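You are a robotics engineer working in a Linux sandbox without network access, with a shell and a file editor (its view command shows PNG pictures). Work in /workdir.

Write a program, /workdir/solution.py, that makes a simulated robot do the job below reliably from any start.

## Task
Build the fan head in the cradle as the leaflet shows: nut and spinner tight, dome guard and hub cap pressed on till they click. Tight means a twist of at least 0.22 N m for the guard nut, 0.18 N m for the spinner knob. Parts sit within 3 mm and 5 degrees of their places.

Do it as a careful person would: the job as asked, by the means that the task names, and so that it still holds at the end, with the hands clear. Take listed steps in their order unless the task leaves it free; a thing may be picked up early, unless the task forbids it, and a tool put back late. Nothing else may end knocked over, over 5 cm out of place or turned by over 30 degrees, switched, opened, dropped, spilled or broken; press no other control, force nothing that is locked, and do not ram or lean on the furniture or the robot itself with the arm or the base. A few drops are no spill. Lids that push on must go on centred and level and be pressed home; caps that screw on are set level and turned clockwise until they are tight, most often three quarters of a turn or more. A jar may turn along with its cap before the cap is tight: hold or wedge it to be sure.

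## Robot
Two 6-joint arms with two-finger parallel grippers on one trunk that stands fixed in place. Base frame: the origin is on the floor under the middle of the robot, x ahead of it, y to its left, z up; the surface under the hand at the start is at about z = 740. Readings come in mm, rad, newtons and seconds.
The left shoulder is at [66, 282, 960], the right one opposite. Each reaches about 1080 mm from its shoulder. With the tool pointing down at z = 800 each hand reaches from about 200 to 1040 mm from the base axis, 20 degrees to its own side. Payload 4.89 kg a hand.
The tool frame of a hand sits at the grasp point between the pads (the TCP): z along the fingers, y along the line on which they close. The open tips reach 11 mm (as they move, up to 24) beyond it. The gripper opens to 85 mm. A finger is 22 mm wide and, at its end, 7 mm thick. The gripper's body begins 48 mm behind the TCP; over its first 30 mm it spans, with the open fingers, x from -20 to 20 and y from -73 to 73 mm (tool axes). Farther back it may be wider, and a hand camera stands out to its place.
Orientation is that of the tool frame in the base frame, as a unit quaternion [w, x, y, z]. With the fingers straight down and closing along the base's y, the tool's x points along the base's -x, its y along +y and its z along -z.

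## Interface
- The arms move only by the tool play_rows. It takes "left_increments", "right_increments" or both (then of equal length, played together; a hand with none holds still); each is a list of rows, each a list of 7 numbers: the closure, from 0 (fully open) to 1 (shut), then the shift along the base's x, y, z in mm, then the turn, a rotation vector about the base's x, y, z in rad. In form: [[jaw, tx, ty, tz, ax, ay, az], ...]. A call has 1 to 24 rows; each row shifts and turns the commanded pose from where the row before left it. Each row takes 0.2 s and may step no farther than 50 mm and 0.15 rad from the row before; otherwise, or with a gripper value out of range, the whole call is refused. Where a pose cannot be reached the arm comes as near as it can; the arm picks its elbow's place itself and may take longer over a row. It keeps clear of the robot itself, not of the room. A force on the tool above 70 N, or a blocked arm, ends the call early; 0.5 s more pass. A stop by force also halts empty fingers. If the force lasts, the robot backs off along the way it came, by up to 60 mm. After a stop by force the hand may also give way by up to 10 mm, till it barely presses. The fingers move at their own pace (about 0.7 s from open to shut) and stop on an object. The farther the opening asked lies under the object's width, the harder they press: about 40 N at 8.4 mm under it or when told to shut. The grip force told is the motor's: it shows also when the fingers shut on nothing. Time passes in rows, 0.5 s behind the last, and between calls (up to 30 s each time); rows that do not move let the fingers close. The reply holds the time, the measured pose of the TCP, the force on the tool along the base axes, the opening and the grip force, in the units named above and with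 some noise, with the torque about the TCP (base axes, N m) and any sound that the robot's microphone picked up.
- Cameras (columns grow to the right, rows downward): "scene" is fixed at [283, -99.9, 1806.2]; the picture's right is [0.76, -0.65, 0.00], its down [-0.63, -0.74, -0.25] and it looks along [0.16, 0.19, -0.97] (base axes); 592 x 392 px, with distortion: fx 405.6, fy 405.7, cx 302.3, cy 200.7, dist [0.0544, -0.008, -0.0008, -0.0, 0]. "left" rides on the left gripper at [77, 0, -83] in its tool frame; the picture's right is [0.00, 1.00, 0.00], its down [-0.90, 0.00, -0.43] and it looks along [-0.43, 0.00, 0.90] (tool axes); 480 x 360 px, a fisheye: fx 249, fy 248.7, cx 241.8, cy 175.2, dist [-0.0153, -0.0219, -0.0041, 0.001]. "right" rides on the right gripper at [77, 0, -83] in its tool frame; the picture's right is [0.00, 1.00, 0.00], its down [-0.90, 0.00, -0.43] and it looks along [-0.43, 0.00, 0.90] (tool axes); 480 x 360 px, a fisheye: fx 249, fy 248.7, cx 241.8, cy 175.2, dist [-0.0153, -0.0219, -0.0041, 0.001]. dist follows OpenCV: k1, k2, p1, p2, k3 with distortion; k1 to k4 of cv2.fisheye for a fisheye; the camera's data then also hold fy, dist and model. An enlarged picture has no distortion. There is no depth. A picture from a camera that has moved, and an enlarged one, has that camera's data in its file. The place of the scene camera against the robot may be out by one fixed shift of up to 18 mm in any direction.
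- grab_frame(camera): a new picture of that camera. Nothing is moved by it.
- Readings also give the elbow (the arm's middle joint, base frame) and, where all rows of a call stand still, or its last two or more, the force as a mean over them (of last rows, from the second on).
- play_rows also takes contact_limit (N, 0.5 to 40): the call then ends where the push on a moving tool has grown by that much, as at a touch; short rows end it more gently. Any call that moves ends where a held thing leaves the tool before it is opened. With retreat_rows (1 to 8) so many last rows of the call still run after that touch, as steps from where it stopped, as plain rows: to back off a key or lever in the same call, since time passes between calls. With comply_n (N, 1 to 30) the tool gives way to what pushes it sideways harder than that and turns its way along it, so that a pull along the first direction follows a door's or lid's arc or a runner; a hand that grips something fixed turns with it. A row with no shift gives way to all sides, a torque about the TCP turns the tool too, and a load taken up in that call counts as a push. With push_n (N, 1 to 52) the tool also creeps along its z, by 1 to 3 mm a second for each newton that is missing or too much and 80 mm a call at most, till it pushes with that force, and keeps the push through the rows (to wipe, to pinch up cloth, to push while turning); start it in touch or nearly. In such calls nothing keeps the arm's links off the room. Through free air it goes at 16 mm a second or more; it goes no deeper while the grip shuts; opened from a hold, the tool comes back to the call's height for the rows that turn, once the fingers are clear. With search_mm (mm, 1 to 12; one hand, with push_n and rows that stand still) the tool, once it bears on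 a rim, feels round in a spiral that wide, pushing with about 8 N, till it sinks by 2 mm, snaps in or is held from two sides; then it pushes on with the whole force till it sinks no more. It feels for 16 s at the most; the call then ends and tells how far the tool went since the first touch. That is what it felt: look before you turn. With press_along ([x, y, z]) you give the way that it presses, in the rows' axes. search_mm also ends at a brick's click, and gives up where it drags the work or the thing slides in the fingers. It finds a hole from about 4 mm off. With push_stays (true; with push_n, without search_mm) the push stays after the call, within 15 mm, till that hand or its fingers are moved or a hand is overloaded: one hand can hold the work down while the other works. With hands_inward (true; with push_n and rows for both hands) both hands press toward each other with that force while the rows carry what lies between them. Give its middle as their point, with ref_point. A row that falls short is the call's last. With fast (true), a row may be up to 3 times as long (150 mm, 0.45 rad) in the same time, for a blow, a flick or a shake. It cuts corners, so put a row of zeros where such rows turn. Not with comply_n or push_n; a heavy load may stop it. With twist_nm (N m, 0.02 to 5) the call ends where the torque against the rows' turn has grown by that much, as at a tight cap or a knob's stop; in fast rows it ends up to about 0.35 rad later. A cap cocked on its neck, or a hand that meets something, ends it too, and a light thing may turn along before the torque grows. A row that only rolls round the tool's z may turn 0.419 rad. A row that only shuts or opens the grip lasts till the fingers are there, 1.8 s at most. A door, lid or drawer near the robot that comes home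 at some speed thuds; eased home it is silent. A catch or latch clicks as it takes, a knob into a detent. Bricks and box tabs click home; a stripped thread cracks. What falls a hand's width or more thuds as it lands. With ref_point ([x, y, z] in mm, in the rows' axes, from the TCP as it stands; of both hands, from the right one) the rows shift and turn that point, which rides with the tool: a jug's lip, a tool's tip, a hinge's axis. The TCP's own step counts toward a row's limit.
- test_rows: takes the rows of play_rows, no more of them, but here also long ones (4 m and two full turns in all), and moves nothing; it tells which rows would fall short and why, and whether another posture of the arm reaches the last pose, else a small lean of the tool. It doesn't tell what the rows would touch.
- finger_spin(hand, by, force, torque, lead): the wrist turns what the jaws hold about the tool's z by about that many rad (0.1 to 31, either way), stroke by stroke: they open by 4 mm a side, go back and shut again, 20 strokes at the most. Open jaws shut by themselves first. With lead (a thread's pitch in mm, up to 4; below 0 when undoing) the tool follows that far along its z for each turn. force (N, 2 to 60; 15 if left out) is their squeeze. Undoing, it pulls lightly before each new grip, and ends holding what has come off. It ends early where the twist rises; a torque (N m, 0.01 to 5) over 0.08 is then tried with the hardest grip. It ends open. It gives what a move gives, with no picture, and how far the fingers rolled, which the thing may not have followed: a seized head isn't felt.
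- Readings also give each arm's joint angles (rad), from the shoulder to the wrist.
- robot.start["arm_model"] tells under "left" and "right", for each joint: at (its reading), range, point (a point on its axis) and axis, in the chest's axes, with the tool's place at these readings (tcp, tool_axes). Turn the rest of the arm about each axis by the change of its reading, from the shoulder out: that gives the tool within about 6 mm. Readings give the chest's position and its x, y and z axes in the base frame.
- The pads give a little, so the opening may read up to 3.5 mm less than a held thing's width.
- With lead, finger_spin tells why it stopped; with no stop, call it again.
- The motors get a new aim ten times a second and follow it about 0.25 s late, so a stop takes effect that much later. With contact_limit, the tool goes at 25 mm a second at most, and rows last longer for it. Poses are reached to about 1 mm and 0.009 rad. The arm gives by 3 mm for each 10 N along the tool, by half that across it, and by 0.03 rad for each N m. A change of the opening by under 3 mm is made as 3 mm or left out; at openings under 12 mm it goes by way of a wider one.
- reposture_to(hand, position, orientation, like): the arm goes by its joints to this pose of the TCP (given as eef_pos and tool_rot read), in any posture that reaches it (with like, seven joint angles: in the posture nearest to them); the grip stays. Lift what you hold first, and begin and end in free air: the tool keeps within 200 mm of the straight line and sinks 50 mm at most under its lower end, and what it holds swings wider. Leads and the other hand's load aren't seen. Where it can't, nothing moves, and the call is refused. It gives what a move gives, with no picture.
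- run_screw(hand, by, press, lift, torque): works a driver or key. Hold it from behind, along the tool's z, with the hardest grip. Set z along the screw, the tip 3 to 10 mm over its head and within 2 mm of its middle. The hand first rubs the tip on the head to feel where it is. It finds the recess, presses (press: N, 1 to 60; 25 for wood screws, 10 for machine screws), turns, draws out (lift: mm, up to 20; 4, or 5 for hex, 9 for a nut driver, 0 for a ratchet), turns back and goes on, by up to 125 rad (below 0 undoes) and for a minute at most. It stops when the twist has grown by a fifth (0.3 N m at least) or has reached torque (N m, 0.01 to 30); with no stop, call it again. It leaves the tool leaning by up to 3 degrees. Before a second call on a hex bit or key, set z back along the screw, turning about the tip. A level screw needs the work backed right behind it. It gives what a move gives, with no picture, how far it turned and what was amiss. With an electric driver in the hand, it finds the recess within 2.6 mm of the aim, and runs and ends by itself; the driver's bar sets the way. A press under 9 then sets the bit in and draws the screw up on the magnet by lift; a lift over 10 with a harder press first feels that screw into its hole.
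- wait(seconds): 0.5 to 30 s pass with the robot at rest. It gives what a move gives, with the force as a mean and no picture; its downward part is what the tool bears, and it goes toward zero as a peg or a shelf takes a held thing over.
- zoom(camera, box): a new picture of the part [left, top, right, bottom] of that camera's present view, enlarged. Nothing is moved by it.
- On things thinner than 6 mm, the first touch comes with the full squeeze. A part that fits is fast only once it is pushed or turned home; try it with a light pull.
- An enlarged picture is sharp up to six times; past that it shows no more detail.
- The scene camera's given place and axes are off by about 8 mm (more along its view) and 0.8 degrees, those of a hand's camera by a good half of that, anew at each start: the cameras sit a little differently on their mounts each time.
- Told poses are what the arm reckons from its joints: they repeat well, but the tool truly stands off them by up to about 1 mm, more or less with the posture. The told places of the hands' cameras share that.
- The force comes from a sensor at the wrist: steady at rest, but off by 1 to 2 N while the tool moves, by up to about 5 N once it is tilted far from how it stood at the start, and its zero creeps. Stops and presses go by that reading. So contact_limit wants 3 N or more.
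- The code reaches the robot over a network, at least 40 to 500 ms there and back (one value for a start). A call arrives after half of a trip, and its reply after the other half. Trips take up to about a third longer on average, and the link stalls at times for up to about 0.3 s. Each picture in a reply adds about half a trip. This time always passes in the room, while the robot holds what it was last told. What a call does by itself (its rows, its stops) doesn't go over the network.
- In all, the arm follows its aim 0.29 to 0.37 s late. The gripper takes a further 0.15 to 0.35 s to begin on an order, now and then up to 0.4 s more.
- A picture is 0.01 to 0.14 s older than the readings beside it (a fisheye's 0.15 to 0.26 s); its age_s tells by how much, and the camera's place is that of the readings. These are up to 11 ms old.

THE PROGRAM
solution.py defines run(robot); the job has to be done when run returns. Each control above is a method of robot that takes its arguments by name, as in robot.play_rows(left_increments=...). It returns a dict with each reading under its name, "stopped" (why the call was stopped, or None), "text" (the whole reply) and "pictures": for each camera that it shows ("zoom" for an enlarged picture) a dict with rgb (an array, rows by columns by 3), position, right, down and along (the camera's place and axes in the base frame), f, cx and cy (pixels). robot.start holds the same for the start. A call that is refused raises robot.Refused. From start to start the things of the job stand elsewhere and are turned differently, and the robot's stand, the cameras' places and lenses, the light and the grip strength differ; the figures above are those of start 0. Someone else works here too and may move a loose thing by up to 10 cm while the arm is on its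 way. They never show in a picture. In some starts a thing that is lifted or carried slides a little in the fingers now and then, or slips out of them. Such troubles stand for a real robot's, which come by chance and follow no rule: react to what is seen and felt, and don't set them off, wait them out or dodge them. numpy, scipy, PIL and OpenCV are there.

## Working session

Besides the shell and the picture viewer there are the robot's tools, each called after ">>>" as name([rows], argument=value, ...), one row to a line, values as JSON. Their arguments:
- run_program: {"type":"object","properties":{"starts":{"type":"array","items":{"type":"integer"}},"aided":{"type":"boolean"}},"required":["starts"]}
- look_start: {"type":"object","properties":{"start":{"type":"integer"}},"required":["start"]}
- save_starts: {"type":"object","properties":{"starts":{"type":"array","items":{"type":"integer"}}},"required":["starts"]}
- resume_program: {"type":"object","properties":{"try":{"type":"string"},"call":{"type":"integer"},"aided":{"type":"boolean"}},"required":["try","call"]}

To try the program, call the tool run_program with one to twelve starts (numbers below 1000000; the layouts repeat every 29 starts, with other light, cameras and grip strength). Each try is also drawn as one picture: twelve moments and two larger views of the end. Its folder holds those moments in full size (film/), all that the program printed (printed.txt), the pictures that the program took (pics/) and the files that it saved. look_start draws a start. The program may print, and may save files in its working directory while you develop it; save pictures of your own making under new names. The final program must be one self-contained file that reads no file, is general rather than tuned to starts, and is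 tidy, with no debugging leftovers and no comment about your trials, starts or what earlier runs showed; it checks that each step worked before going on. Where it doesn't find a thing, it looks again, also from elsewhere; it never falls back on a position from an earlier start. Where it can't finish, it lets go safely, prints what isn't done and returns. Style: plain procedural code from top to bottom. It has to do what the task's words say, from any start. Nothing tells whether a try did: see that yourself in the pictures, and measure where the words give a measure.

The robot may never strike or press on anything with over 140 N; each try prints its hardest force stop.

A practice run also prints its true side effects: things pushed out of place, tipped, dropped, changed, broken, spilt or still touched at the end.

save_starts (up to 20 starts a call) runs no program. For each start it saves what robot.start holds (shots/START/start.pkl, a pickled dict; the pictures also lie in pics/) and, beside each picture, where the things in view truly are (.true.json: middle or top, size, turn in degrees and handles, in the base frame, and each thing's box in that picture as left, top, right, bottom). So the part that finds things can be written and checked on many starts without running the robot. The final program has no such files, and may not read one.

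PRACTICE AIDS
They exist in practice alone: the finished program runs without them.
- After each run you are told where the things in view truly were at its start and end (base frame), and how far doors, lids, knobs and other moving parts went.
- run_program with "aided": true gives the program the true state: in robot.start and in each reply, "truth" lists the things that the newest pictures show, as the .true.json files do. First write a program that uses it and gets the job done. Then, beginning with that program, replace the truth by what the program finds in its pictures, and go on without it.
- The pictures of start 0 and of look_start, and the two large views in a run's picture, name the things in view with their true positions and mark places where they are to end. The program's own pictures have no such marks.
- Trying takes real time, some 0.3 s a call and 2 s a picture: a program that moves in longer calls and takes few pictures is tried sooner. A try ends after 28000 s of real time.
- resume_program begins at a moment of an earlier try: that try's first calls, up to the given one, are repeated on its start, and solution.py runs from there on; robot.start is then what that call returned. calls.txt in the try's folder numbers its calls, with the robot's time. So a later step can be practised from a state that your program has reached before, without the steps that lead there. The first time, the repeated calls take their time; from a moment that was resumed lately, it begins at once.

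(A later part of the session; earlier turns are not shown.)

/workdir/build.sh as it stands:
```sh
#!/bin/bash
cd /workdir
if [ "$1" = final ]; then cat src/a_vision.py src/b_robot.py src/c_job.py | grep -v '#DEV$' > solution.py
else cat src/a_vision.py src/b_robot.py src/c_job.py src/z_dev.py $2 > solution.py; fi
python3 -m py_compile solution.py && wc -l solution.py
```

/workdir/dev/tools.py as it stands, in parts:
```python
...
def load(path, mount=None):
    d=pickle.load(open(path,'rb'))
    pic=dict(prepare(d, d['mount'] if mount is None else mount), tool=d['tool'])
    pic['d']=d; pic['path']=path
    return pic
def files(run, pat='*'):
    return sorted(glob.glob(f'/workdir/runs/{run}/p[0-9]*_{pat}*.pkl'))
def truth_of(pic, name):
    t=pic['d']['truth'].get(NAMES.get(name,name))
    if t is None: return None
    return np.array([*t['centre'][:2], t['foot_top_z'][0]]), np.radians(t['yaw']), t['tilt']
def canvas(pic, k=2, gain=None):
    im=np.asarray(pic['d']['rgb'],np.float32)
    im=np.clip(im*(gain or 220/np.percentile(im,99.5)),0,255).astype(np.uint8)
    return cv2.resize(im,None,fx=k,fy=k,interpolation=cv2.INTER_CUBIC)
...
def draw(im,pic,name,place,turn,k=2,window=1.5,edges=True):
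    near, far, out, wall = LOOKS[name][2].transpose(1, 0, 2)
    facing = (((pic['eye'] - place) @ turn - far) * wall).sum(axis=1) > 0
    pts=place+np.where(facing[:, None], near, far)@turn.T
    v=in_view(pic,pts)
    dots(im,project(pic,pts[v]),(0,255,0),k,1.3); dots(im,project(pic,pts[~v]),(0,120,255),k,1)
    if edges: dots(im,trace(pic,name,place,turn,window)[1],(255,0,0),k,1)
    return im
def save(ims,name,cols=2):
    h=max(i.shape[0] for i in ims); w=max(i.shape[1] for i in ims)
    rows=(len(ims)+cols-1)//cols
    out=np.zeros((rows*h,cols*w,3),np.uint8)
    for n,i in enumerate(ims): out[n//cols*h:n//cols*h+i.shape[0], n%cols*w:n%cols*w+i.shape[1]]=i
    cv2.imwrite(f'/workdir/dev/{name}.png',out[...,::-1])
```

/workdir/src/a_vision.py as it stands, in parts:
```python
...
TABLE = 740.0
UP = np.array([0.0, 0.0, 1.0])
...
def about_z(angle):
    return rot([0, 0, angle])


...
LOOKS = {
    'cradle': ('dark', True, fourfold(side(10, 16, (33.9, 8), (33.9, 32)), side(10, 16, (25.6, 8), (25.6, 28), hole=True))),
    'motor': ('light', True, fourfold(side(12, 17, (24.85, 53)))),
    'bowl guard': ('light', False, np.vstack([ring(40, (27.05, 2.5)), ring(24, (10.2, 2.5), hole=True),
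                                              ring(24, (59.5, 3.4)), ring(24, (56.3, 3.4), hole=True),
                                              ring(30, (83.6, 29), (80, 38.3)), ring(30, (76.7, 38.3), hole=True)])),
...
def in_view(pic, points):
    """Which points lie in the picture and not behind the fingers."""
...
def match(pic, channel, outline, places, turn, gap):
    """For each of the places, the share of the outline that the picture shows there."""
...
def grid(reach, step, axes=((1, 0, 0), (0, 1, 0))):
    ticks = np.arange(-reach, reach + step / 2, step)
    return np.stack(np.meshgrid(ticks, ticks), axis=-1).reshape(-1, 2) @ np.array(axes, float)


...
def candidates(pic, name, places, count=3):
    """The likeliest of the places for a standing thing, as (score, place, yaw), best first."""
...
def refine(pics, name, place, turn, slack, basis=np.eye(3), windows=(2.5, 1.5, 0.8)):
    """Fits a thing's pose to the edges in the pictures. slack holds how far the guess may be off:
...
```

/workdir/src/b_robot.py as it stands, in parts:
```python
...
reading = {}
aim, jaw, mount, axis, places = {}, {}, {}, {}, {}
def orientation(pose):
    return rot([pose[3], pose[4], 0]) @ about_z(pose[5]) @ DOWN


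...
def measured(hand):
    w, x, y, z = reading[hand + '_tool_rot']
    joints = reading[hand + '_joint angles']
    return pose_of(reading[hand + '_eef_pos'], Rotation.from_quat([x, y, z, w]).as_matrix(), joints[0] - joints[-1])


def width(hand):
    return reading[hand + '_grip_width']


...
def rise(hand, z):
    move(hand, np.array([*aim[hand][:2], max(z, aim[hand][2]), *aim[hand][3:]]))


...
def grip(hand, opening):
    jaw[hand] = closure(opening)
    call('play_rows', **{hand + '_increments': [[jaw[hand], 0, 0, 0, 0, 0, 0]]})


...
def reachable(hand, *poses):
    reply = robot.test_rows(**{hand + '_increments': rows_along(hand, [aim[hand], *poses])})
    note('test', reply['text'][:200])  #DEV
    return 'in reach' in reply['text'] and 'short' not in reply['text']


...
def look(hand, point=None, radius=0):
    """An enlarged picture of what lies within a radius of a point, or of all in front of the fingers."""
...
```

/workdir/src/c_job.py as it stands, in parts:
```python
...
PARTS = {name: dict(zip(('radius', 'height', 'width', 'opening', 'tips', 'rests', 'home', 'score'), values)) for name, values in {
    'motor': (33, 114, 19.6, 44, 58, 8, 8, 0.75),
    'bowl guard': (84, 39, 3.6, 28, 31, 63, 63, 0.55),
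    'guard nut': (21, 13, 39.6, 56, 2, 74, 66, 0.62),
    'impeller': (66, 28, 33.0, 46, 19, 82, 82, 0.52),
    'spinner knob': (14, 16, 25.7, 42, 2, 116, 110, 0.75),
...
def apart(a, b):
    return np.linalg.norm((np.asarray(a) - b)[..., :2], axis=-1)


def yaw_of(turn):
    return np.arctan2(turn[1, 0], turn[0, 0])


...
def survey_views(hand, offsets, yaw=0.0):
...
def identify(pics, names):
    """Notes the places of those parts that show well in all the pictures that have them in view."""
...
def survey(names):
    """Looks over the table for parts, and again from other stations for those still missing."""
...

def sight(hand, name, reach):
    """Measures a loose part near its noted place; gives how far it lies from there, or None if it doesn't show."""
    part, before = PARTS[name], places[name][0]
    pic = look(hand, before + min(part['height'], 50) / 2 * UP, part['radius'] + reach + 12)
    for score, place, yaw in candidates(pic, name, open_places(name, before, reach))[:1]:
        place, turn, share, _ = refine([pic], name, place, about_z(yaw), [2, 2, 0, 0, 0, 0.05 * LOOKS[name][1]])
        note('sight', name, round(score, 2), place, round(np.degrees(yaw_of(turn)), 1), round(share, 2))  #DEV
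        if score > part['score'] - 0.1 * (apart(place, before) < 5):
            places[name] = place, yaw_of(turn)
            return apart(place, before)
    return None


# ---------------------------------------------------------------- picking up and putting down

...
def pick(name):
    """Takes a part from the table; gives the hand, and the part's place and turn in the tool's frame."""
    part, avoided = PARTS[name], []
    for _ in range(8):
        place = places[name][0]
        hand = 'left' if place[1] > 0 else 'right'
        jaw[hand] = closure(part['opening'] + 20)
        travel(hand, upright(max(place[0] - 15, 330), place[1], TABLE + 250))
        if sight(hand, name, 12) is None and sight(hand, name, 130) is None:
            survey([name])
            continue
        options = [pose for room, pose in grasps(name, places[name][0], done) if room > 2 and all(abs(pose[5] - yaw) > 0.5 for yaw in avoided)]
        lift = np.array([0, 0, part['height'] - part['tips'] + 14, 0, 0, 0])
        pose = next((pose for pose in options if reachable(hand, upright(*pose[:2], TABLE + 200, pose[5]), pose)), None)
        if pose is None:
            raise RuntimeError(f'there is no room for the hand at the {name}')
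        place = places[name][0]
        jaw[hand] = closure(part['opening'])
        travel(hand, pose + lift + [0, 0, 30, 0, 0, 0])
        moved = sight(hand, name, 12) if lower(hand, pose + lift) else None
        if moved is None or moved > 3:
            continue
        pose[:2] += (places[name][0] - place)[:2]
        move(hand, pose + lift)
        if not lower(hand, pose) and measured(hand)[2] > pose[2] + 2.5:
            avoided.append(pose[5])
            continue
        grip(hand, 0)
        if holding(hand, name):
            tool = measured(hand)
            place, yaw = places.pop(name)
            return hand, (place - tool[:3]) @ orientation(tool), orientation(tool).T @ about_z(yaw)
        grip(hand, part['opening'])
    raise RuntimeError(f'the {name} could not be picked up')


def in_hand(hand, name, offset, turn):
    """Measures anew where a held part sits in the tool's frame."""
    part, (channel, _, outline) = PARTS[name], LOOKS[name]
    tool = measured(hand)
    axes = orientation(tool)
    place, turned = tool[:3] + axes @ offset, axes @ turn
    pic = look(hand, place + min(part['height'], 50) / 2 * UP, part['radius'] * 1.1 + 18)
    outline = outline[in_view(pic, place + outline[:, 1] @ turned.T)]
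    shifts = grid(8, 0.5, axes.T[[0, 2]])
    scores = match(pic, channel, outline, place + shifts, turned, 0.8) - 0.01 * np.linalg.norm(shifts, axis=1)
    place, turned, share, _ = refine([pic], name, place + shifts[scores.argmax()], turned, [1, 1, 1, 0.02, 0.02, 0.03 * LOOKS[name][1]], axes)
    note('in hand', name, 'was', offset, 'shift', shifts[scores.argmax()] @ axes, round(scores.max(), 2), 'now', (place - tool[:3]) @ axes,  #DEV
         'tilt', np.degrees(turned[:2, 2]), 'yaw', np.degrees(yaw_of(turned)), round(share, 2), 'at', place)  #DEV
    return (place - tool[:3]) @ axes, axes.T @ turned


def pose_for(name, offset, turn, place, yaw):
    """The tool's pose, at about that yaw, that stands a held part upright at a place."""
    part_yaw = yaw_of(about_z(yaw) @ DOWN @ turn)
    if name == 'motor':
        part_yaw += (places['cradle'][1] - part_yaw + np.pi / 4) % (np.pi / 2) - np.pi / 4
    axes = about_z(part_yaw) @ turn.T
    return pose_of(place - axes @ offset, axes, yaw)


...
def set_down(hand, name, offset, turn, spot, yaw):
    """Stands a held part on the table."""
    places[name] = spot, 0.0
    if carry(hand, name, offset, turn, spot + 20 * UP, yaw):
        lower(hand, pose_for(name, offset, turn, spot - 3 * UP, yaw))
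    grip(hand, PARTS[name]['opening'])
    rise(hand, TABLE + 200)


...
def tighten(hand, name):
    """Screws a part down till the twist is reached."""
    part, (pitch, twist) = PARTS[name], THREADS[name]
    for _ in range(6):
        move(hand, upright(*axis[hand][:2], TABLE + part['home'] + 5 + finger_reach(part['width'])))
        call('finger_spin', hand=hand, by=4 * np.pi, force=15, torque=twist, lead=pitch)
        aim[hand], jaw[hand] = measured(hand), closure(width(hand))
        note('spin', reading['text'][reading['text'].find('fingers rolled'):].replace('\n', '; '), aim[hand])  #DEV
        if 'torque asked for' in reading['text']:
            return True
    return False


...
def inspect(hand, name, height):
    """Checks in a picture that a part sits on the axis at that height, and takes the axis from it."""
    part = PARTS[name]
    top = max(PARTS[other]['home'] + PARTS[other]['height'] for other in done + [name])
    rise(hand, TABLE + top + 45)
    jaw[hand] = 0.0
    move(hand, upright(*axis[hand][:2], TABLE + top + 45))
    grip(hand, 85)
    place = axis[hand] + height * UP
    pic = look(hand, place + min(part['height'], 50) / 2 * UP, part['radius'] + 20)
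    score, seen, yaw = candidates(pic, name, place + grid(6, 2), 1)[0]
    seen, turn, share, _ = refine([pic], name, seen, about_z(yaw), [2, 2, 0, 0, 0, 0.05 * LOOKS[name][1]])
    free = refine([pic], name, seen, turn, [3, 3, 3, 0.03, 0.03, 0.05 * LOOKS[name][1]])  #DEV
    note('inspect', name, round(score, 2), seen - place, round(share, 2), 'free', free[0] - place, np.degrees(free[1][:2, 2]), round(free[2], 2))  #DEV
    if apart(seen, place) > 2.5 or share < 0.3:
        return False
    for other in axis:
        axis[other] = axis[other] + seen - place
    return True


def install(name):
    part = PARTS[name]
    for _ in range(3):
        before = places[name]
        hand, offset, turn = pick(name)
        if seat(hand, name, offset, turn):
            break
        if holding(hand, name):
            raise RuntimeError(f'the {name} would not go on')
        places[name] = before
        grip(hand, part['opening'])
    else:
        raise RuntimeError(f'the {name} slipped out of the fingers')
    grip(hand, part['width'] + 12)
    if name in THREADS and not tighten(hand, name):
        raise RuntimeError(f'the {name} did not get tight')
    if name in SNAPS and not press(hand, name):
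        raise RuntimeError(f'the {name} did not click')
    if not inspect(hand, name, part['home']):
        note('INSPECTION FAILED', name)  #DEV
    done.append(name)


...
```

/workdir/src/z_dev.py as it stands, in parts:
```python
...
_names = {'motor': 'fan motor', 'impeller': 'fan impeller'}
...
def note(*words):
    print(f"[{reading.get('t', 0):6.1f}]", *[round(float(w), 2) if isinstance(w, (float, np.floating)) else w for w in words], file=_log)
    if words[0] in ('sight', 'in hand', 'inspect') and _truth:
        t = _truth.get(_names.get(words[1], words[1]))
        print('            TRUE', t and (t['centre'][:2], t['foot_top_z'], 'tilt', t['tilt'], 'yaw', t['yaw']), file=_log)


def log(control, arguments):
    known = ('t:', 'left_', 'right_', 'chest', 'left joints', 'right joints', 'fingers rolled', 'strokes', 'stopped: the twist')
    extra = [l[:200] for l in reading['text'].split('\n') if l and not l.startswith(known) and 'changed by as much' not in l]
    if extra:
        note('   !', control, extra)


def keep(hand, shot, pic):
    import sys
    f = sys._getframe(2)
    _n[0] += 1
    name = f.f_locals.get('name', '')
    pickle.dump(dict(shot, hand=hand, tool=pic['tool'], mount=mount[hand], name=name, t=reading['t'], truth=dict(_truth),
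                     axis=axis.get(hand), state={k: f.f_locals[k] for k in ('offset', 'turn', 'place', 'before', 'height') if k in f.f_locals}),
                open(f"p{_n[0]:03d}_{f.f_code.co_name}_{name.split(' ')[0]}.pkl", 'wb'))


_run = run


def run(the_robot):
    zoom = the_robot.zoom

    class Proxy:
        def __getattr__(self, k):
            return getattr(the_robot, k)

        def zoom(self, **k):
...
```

View /workdir/runs/025_start0/film.png

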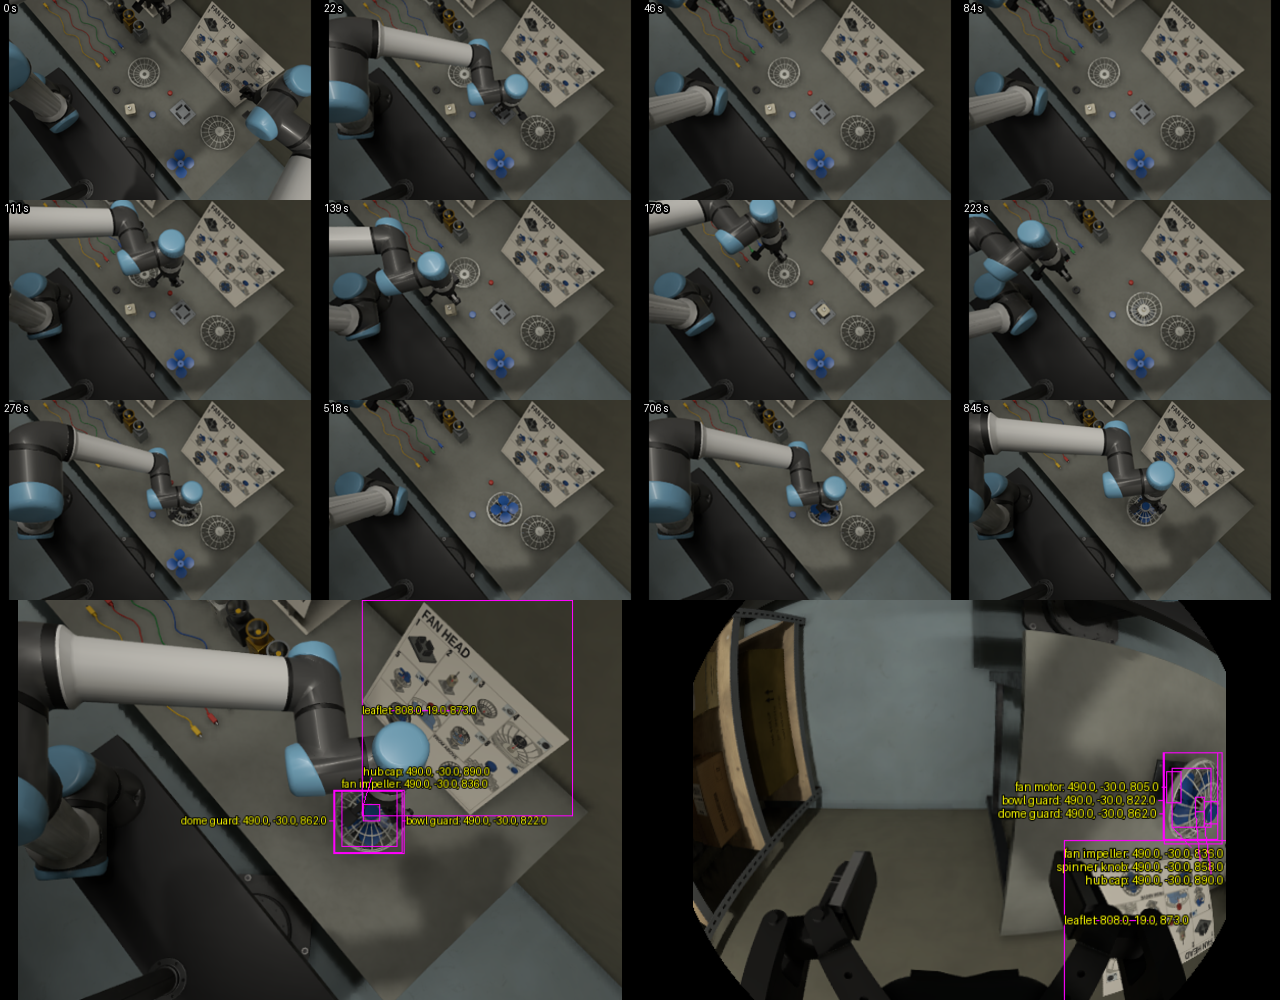

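```bash
cd /workdir; ls runs/025_start0 | grep pkl | tail -32 | tr '\n' ' '; python3 - <<'E'
import pickle,numpy as np
s=pickle.load(open('shots/0/start.pkl','rb'))
m=s['arm_model']['left']
print(m)
E
cat > dev/v7.py <<'E'
exec(open('/workdir/dev/tools.py').read())
ims=[]
for f,name in [(f,'guard nut') for f in files('025_start0','*guard')]+[(files('025_start1','sight_motor')[1],'motor')]:
    p=load(f); pl,yaw,_=truth_of(p,name)
    ims.append(cv2.resize(draw(canvas(p),p,name,pl,about_z(yaw)),None,fx=.5,fy=.5,interpolation=cv2.INTER_AREA))
save(ims,'m1',4)
E
python3 dev/v7.py
```

```text
p023_sight_motor.pkl p024_in_hand_motor.pkl p025_inspect_motor.pkl p026_sight_bowl.pkl p027_sight_bowl.pkl p028_in_hand_bowl.pkl p029_inspect_bowl.pkl p030_sight_guard.pkl p031_sight_guard.pkl p032_sight_guard.pkl p033_sight_guard.pkl p034_sight_guard.pkl p035_sight_guard.pkl p036_sight_guard.pkl p037_in_hand_guard.pkl p038_inspect_guard.pkl p039_sight_impeller.pkl p040_sight_impeller.pkl p041_in_hand_impeller.pkl p042_inspect_impeller.pkl p043_sight_spinner.pkl p044_sight_spinner.pkl p045_in_hand_spinner.pkl p046_inspect_spinner.pkl p047_sight_dome.pkl p048_sight_dome.pkl p049_in_hand_dome.pkl p050_inspect_dome.pkl p051_sight_hub.pkl p052_sight_hub.pkl p053_in_hand_hub.pkl p054_inspect_hub.pkl {'at': [-0.04276, 0.15725, 0.0, 1.59436, 1.74969, 1.57115, -0.04049], 'range': [[-2.96706, 2.96706], [-1.65806, 1.95477], [0.0, 0.0], [0.03491, 2.86234], [-1.15192, 4.76475], [-2.96706, 2.96706], [-3.05433, 3.05433]], 'point': [[60.0, 420.0, 0.0], [65.9, 282.1, 0.0], [65.9, 282.1, 0.0], [126.8, 415.8, 419.8], [512.1, 432.3, 349.3], [517.5, 305.4, 349.3], [617.2, 309.7, 249.1]], 'axis': [[0.0, 0.0, -1.0], [-0.0427, 0.9991, 0.0], [0.0, 0.0, 0.0], [-0.0427, 0.9991, 0.0], [0.0427, -0.9991, 0.0], [0.9991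, 0.0427, -0.0018], [0.0018, -0.0002, 1.0]], 'slides': [False, False, False, False, False, False, False], 'tcp': [617.0, 309.7, 107.0], 'tool_axes': [[-1.0, -0.0022, 0.0018], [-0.0022, 1.0, 0.0002], [-0.0018, 0.0002, -1.0]]}
```

View /workdir/dev/m1.png

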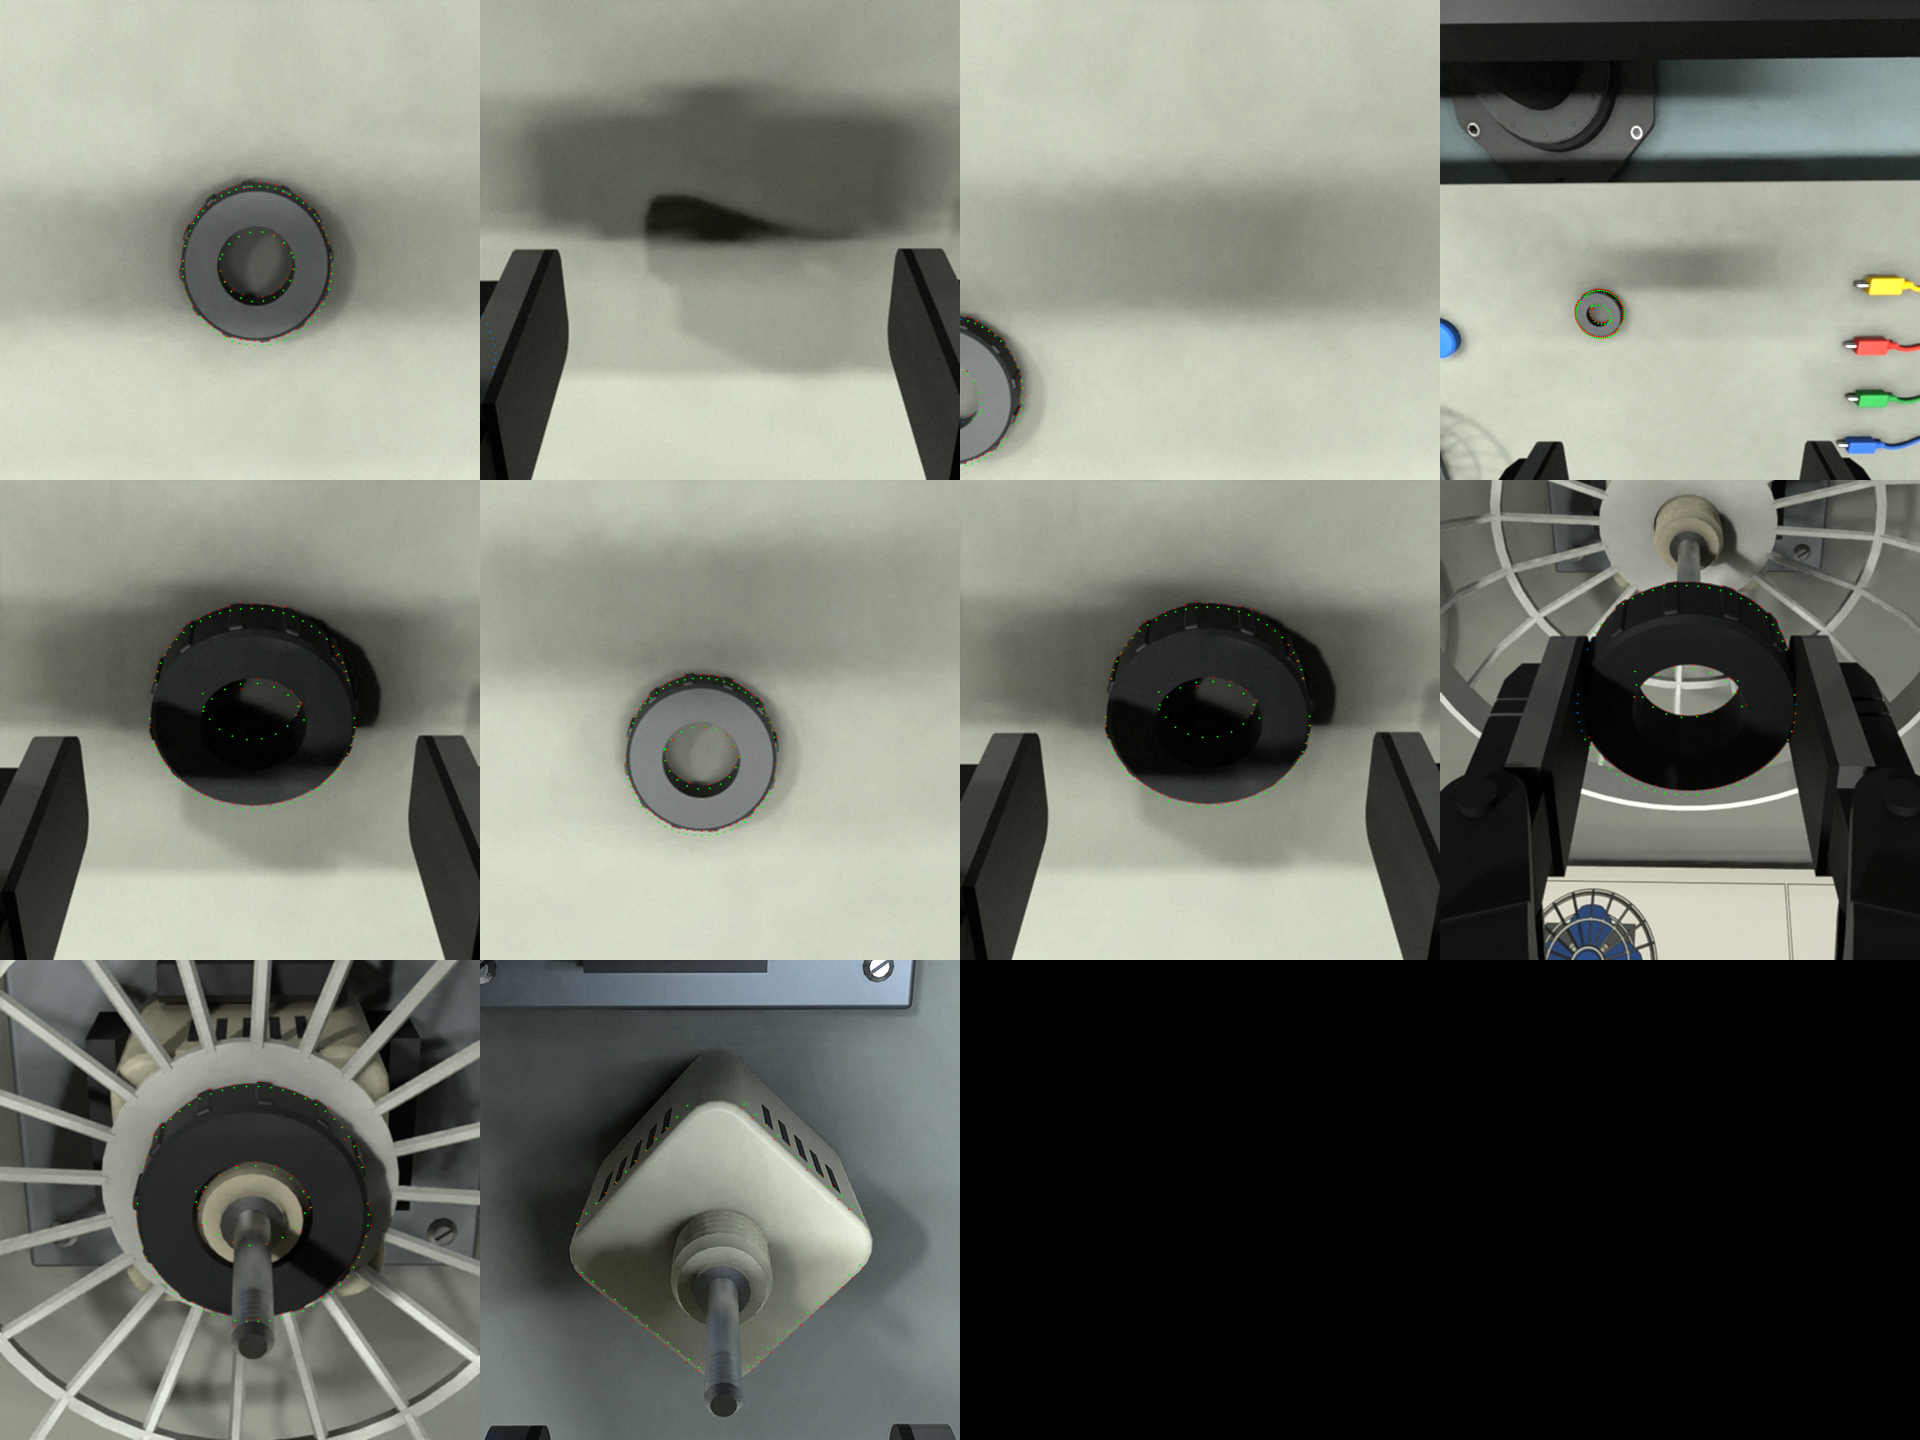

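```bash
cd /workdir; python3 - <<'E'
p='src/b_robot.py'
s=open(p).read()
s=s.replace("joints[0] - joints[-1])","joints[-1] - joints[0])")
s=s.replace("""    note('test', reply['text'][:200])  #DEV
""","""    'short' in reply['text'] and note('test', reply['text'][:200])  #DEV
""")
open(p,'w').write(s)

p='src/c_job.py'
s=open(p).read()
a=s.index("def sight("); b=s.index("# ---------------------------------------------------------------- picking up")
s=s[:a]+'''def sight(hand, name):
    """Measures a loose part at its noted place; gives how far it lies from there, or None if it doesn't show."""
    part, before = PARTS[name], places[name][0]
    pic = look(hand, before + min(part['height'], 50) / 2 * UP, part['radius'] + 24)
    guesses = [places[name]] + [found[1:] for found in candidates(pic, name, before + grid(12, 3), 2)]
    fits = [refine([pic], name, place, about_z(yaw), [2, 2, 0, 0, 0, 0.05 * LOOKS[name][1]]) for place, yaw in guesses]
    place, turn, share, _ = max(fits, key=lambda fit: fit[2])
    note('sight', name, place, round(np.degrees(yaw_of(turn)), 1), [round(float(f[2]), 2) for f in fits])  #DEV
    if share < 0.5:
        return None
    places[name] = place, yaw_of(turn)
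    return apart(place, before)


def find_again(hand, name):
    """Looks for a part round where it last was, and then over the whole table."""
    around = places[name][0] - places['cradle'][0]
    identify(survey_views(hand, [around[:2] + offset for offset in ((60, 50), (0, -50))]), [name])
    if name not in places:
        survey([name])


'''+s[b:]
s=s.replace("""        if sight(hand, name, 12) is None and sight(hand, name, 130) is None:
            survey([name])
            continue""","""        if sight(hand, name) is None:
            find_again(hand, name)
            continue""")
s=s.replace("moved = sight(hand, name, 12) if","moved = sight(hand, name) if")
s=s.replace("""            place, yaw = places.pop(name)
""","""            place, yaw = places.pop(name)
            watch(hand, name)  #DEV
""")
a=s.index("    outline = outline[in_view(pic, place + outline[:, 1] @ turned.T)]"); b=s.index("def pose_for(")
s=s[:a]+'''    outline = outline[in_view(pic, place + outline[:, 1] @ turned.T)]
    shifts = grid(8, 0.5, axes.T[[0, 2]])
    scores = match(pic, channel, outline, place + shifts, turned, 0.8) - 0.01 * np.linalg.norm(shifts, axis=1)
    kept = refine([pic], name, place, turned, [0.7, 1, 0.7, 0.015, 0.015, 0.03 * LOOKS[name][1]], axes)
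    slid = refine([pic], name, place + shifts[scores.argmax()], turned, [4, 1, 4, 0.02, 0.05, 0.03 * LOOKS[name][1]], axes)
    place, turned, share, _ = slid if slid[2] > kept[2] + 0.12 else kept
    note('in hand', name, 'was', offset, 'now', (place - tool[:3]) @ axes, 'shares', kept[2], slid[2],  #DEV
         'tilt', np.degrees(turned[:2, 2]), 'yaw', np.degrees(yaw_of(turned)), 'at', place)  #DEV
    return (place - tool[:3]) @ axes, axes.T @ turned


'''+s[b:]
a=s.index("    score, seen, yaw = candidates(pic, name, place + grid(6, 2), 1)[0]"); b=s.index("def install(")
s=s[:a]+'''    yaw = candidates(pic, name, place + grid(2, 2), 1)[0][2]
    seen, turn, share, _ = refine([pic], name, place, about_z(yaw), [1, 1, 3, 0.02, 0.02, 0.05 * LOOKS[name][1]])
    note('inspect', name, seen - place, np.degrees(turn[:2, 2]), share)  #DEV
    if apart(seen, place) > 2.5 or abs(seen - place)[2] > 2.5 or share < 0.4:
        return False
    return True


'''+s[b:]
s=s.replace("by=4 * np.pi","by=5 * np.pi")
s=s.replace("""    grip(hand, part['width'] + 12)
""","""    watch(None, None)  #DEV
    grip(hand, part['width'] + 12)
""")
s=s.replace("""    grip(hand, PARTS[name]['opening'])
    rise(hand, TABLE + 200)""","""    watch(None, None)  #DEV
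    grip(hand, PARTS[name]['opening'])
    rise(hand, TABLE + 200)""")
open(p,'w').write(s)

p='src/z_dev.py'
s=open(p).read()
s=s.replace('''    if extra:
        note('   !', control, extra)
''','''    if extra:
        note('   !', control, extra)
    now = {t['name']: t for t in reading.get('truth') or []}
    for k, t in now.items():
        state = np.array([*t['centre'], t['tilt']], float)
        held = _held[1] and k == _names.get(_held[1], _held[1])
        if held:
            tool = measured(_held[0])
            rel = np.array([*((state[:3] - tool[:3]) @ orientation(tool)), state[3], (t['yaw'] - np.degrees(tool[5]) + 180) % 360 - 180])
            if _held[2] is None or abs(rel - _held[2]).max() > 2.1:
                note('   HELD', k, rel, 'tool', tool, 'w', width(_held[0]))
                _held[2] = rel
        elif k in _last and abs(state - _last[k]).max() > 2.1:
            note('   MOVED', k, _last[k], '->', state, t['foot_top_z'])
        _last[k] = state


_held = [None, None, None]
_last = {}


def watch(hand, name):
    _held[:] = [hand, name, None]
''')
open(p,'w').write(s)
E
./build.sh
```

```text
853 solution.py
```

>>> run_program(starts=[1,2,3,4,5,6,7,8], aided=true)

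```text
start 1: the program ran to its end; ended at 300 s after 194 calls; force stops 0; side effects: fan motor is still touched; picture: runs/026_start1/film.png
truly, at the start (base frame, mm): fan motor middle [627.0, -21.0, 797.0], turned -133.0 degrees; bowl guard middle [475.0, 206.0, 759.0], turned -89.0 degrees; fan impeller middle [367.0, -209.0, 754.0], turned 134.0 degrees; guard nut middle [439.0, -73.0, 746.0], turned 105.0 degrees; spinner knob middle [425.0, 83.0, 748.0], turned 99.0 degrees; dome guard middle [610.0, -271.0, 769.0], turned -93.0 degrees; hub cap middle [520.0, -105.0, 746.0], turned 70.0 degrees; leaflet middle [858.0, -57.0, 873.0], turned -85.0 degrees
truly, at the end (base frame, mm): fan motor middle [545.0, -30.0, 965.0], turned -90.0 degrees; bowl guard middle [475.0, 206.0, 759.0], turned -89.0 degrees; fan impeller middle [367.0, -209.0, 754.0], turned 134.0 degrees; guard nut middle [369.0, -71.0, 746.0], turned 105.0 degrees; spinner knob middle [425.0, 83.0, 748.0], turned 99.0 degrees; dome guard middle [610.0, -271.0, 769.0], turned -93.0 degrees; hub cap middle [491.0, -200.0, 746.0], turned 75.0 degrees; red plug middle [425.0, 459.0, 747.0], turned -90.0 degrees; yellow plug middle [370.0, 459.0, 747.0], turned -90.0 degrees; leaflet middle [858.0, -57.0, 873.0], turned -85.0 degrees; green plug middle [480.0, 471.0, 747.0], turned -90.0 degrees; blue plug middle [535.0, 471.0, 747.0], turned -90.0 degrees
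Stopped: the motor would not go on. Not done: motor, bowl guard, guard nut, impeller, spinner knob, dome guard, hub cap

start 2: the program ran to its end; ended at 444 s after 201 calls; force stops 0; side effects: fan nut is still touched; picture: runs/026_start2/film.png
truly, at the start (base frame, mm): fan motor middle [391.0, 339.0, 797.0], turned 44.0 degrees; bowl guard middle [609.0, 319.0, 759.0], turned -82.0 degrees; fan impeller middle [386.0, -53.0, 754.0], turned 83.0 degrees; guard nut middle [405.0, 221.0, 746.0], turned -173.0 degrees; spinner knob middle [455.0, 118.0, 748.0], turned -75.0 degrees; dome guard middle [575.0, -108.0, 769.0], turned -78.0 degrees; hub cap middle [430.0, -166.0, 746.0], turned -168.0 degrees; blue plug middle [535.0, 571.0, 747.0], turned -90.0 degrees; green plug middle [480.0, 571.0, 747.0], turned -90.0 degrees; red plug middle [425.0, 559.0, 747.0], turned -90.0 degrees; leaflet middle [865.0, 29.0, 873.0], turned -88.0 degrees; yellow plug middle [370.0, 559.0, 747.0], turned -90.0 degrees
truly, at the end (base frame, mm): fan motor middle [539.0, 70.0, 805.0], turned 0.0 degrees; bowl guard middle [540.0, 71.0, 822.0], turned -82.0 degrees; fan impeller middle [386.0, -53.0, 754.0], turned 83.0 degrees; guard nut middle [542.0, 68.0, 972.0], turned -164.0 degrees; spinner knob middle [381.0, 129.0, 748.0], turned -74.0 degrees; dome guard middle [575.0, -108.0, 769.0], turned -78.0 degrees; hub cap middle [430.0, -166.0, 746.0], turned -168.0 degrees; leaflet middle [865.0, 29.0, 873.0], turned -88.0 degrees
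Stopped: the guard nut would not go on. Not done: guard nut, impeller, spinner knob, dome guard, hub cap

start 3: the program ran to its end; ended at 935 s after 299 calls; force stops 0; side effects: none; picture: runs/026_start3/film.png
truly, at the start (base frame, mm): fan motor middle [467.0, 108.0, 797.0], turned 109.0 degrees; bowl guard middle [611.0, 277.0, 759.0], turned 89.0 degrees; fan impeller middle [428.0, -46.0, 754.0], turned -18.0 degrees; guard nut middle [401.0, 193.0, 746.0], turned -169.0 degrees; spinner knob middle [418.0, 435.0, 748.0], turned -54.0 degrees; dome guard middle [654.0, -65.0, 769.0], turned -53.0 degrees; hub cap middle [681.0, 106.0, 746.0], turned 83.0 degrees; red plug middle [475.0, 609.0, 747.0], turned -90.0 degrees; green plug middle [530.0, 621.0, 747.0], turned -90.0 degrees; blue plug middle [585.0, 621.0, 747.0], turned -90.0 degrees; yellow plug middle [420.0, 609.0, 747.0], turned -90.0 degrees; leaflet middle [907.0, 68.0, 873.0], turned -87.0 degrees
truly, at the end (base frame, mm): fan motor middle [590.0, 120.0, 805.0], turned 92.0 degrees; bowl guard middle [590.0, 120.0, 822.0], turned 81.0 degrees; fan impeller middle [591.0, 120.0, 836.0], turned -17.0 degrees; guard nut middle [590.0, 120.0, 812.0], turned 175.0 degrees; spinner knob middle [590.0, 120.0, 858.0], turned -79.0 degrees; dome guard middle [590.0, 120.0, 862.0], turned -53.0 degrees; hub cap middle [590.0, 120.0, 890.0], turned 48.0 degrees; leaflet middle [907.0, 68.0, 873.0], turned -87.0 degrees

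start 4: the program ran to its end; ended at 431 s after 226 calls; force stops 0; side effects: fan nut is still touched; picture: runs/026_start4/film.png
truly, at the start (base frame, mm): fan motor middle [269.0, 282.0, 797.0], turned -101.0 degrees; bowl guard middle [467.0, 223.0, 759.0], turned -17.0 degrees; fan impeller middle [287.0, 6.0, 754.0], turned -81.0 degrees; guard nut middle [356.0, 397.0, 746.0], turned 43.0 degrees; spinner knob middle [547.0, 76.0, 748.0], turned 139.0 degrees; dome guard middle [531.0, -133.0, 769.0], turned -90.0 degrees; hub cap middle [411.0, -3.0, 746.0], turned -18.0 degrees; leaflet middle [770.0, 77.0, 873.0], turned -91.0 degrees; blue plug middle [435.0, 571.0, 747.0], turned -90.0 degrees; green plug middle [380.0, 571.0, 747.0], turned -90.0 degrees; red plug middle [325.0, 559.0, 747.0], turned -90.0 degrees; yellow plug middle [270.0, 559.0, 747.0], turned -90.0 degrees
truly, at the end (base frame, mm): fan motor middle [440.0, 71.0, 805.0], turned -90.0 degrees; bowl guard middle [440.0, 71.0, 822.0], turned -26.0 degrees; fan impeller middle [287.0, 6.0, 754.0], turned -81.0 degrees; guard nut middle [442.0, 68.0, 972.0], turned 43.0 degrees; spinner knob middle [401.0, -100.0, 748.0], turned 141.0 degrees; dome guard middle [531.0, -133.0, 769.0], turned -90.0 degrees; hub cap middle [328.0, 207.0, 746.0], turned -81.0 degrees; leaflet middle [770.0, 77.0, 873.0], turned -91.0 degrees
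Stopped: the guard nut would not go on. Not done: guard nut, impeller, spinner knob, dome guard, hub cap

start 5: the program ran to its end; ended at 322 s after 173 calls; force stops 0; side effects: fan motor is still touched; picture: runs/026_start5/film.png
truly, at the start (base frame, mm): fan motor middle [333.0, 160.0, 797.0], turned 147.0 degrees; bowl guard middle [374.0, 429.0, 759.0], turned -155.0 degrees; fan impeller middle [291.0, 38.0, 754.0], turned -88.0 degrees; guard nut middle [438.0, 265.0, 746.0], turned 55.0 degrees; spinner knob middle [548.0, 197.0, 748.0], turned -157.0 degrees; dome guard middle [462.0, -75.0, 769.0], turned -91.0 degrees; hub cap middle [283.0, -126.0, 746.0], turned 141.0 degrees; leaflet middle [710.0, 265.0, 873.0], turned -91.0 degrees; blue plug middle [435.0, 671.0, 747.0], turned -90.0 degrees; green plug middle [380.0, 671.0, 747.0], turned -90.0 degrees; red plug middle [325.0, 659.0, 747.0], turned -90.0 degrees
truly, at the end (base frame, mm): fan motor middle [442.0, 170.0, 965.0], turned 179.0 degrees; bowl guard middle [374.0, 429.0, 759.0], turned -155.0 degrees; fan impeller middle [291.0, 38.0, 754.0], turned -88.0 degrees; guard nut middle [320.0, 303.0, 746.0], turned 144.0 degrees; spinner knob middle [481.0, 341.0, 748.0], turned -157.0 degrees; dome guard middle [462.0, -75.0, 769.0], turned -91.0 degrees; hub cap middle [283.0, -126.0, 746.0], turned 141.0 degrees; leaflet middle [710.0, 265.0, 873.0], turned -91.0 degrees
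Stopped: the motor would not go on. Not done: motor, bowl guard, guard nut, impeller, spinner knob, dome guard, hub cap

start 6: the program ran to its end; ended at 733 s after 261 calls; force stops 0; side effects: none; picture: runs/026_start6/film.png
truly, at the start (base frame, mm): fan motor middle [348.0, 146.0, 797.0], turned -180.0 degrees; bowl guard middle [521.0, 136.0, 759.0], turned 147.0 degrees; fan impeller middle [346.0, -122.0, 754.0], turned -165.0 degrees; guard nut middle [327.0, 62.0, 746.0], turned 134.0 degrees; spinner knob middle [449.0, 329.0, 748.0], turned 134.0 degrees; dome guard middle [562.0, -202.0, 769.0], turned -84.0 degrees; hub cap middle [390.0, -289.0, 746.0], turned -160.0 degrees; leaflet middle [795.0, -115.0, 873.0], turned -91.0 degrees; blue plug middle [535.0, 471.0, 747.0], turned -90.0 degrees; green plug middle [480.0, 471.0, 747.0], turned -90.0 degrees; red plug middle [425.0, 459.0, 747.0], turned -90.0 degrees; wiring chart middle [871.0, 700.0, 908.0], turned -90.0 degrees; yellow plug middle [370.0, 459.0, 747.0], turned -90.0 degrees
truly, at the end (base frame, mm): fan motor middle [540.0, -30.0, 805.0], turned -179.0 degrees; bowl guard middle [540.0, -30.0, 822.0], turned 157.0 degrees; fan impeller middle [540.0, -30.0, 836.0], turned -166.0 degrees; guard nut middle [540.0, -30.0, 812.0], turned 117.0 degrees; spinner knob middle [540.0, -30.0, 858.0], turned 111.0 degrees; dome guard middle [540.0, -30.0, 862.0], turned -84.0 degrees; hub cap middle [540.0, -30.0, 890.0], turned -159.0 degrees; leaflet middle [795.0, -115.0, 873.0], turned -91.0 degrees; red plug middle [425.0, 459.0, 747.0], turned -90.0 degrees; yellow plug middle [370.0, 459.0, 747.0], turned -90.0 degrees; green plug middle [480.0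, 471.0, 747.0], turned -90.0 degrees; blue plug middle [535.0, 471.0, 747.0], turned -90.0 degrees

start 7: the program ran to its end; ended at 747 s after 283 calls; force stops 0; side effects: none; picture: runs/026_start7/film.png
truly, at the start (base frame, mm): fan motor middle [330.0, 198.0, 797.0], turned 23.0 degrees; bowl guard middle [367.0, 347.0, 759.0], turned 104.0 degrees; fan impeller middle [288.0, -83.0, 754.0], turned 132.0 degrees; guard nut middle [276.0, 111.0, 746.0], turned -89.0 degrees; spinner knob middle [511.0, 91.0, 748.0], turned -47.0 degrees; dome guard middle [482.0, -191.0, 769.0], turned -89.0 degrees; hub cap middle [307.0, -241.0, 746.0], turned 88.0 degrees; leaflet middle [715.0, -47.0, 873.0], turned -92.0 degrees; blue plug middle [435.0, 521.0, 747.0], turned -90.0 degrees; green plug middle [380.0, 521.0, 747.0], turned -90.0 degrees; red plug middle [325.0, 509.0, 747.0], turned -90.0 degrees
truly, at the end (base frame, mm): fan motor middle [440.0, 20.0, 805.0], turned 1.0 degrees; bowl guard middle [440.0, 21.0, 822.0], turned 101.0 degrees; fan impeller middle [440.0, 21.0, 836.0], turned 132.0 degrees; guard nut middle [440.0, 20.0, 812.0], turned -108.0 degrees; spinner knob middle [440.0, 20.0, 858.0], turned -49.0 degrees; dome guard middle [440.0, 21.0, 862.0], turned -90.0 degrees; hub cap middle [441.0, 21.0, 892.0], turned 87.0 degrees; leaflet middle [715.0, -47.0, 873.0], turned -92.0 degrees; green plug middle [380.0, 521.0, 747.0], turned -90.0 degrees; blue plug middle [435.0, 521.0, 747.0], turned -90.0 degrees; red plug middle [325.0, 509.0, 747.0], turned -90.0 degrees; yellow plug middle [270.0, 509.0, 747.0], turned -90.0 degrees
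Stopped: the hub cap did not click. Not done: hub cap

start 8: the program ran to its end; ended at 859 s after 325 calls; force stops 0; side effects: none; picture: runs/026_start8/film.png
truly, at the start (base frame, mm): fan motor middle [570.0, 140.0, 797.0], turned -99.0 degrees; bowl guard middle [548.0, 366.0, 759.0], turned -159.0 degrees; fan impeller middle [352.0, -70.0, 754.0], turned -70.0 degrees; guard nut middle [406.0, 59.0, 746.0], turned -77.0 degrees; spinner knob middle [452.0, 142.0, 748.0], turned 9.0 degrees; dome guard middle [542.0, -113.0, 769.0], turned -86.0 degrees; hub cap middle [320.0, -208.0, 746.0], turned -174.0 degrees; leaflet middle [772.0, 9.0, 873.0], turned -96.0 degrees
truly, at the end (base frame, mm): fan motor middle [490.0, 70.0, 805.0], turned -88.0 degrees; bowl guard middle [490.0, 70.0, 822.0], turned -154.0 degrees; fan impeller middle [490.0, 70.0, 836.0], turned -70.0 degrees; guard nut middle [490.0, 70.0, 812.0], turned -98.0 degrees; spinner knob middle [490.0, 70.0, 858.0], turned 46.0 degrees; dome guard middle [490.0, 70.0, 862.0], turned -86.0 degrees; hub cap middle [490.0, 70.0, 890.0], turned -174.0 degrees; leaflet middle [772.0, 9.0, 873.0], turned -96.0 degrees; red plug middle [375.0, 559.0, 747.0], turned -90.0 degrees; green plug middle [430.0, 571.0, 747.0], turned -90.0 degrees; yellow plug middle [320.0, 559.0, 747.0], turned -90.0 degrees; blue plug middle [485.0, 571.0, 747.0], turned -90.0 degrees
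```

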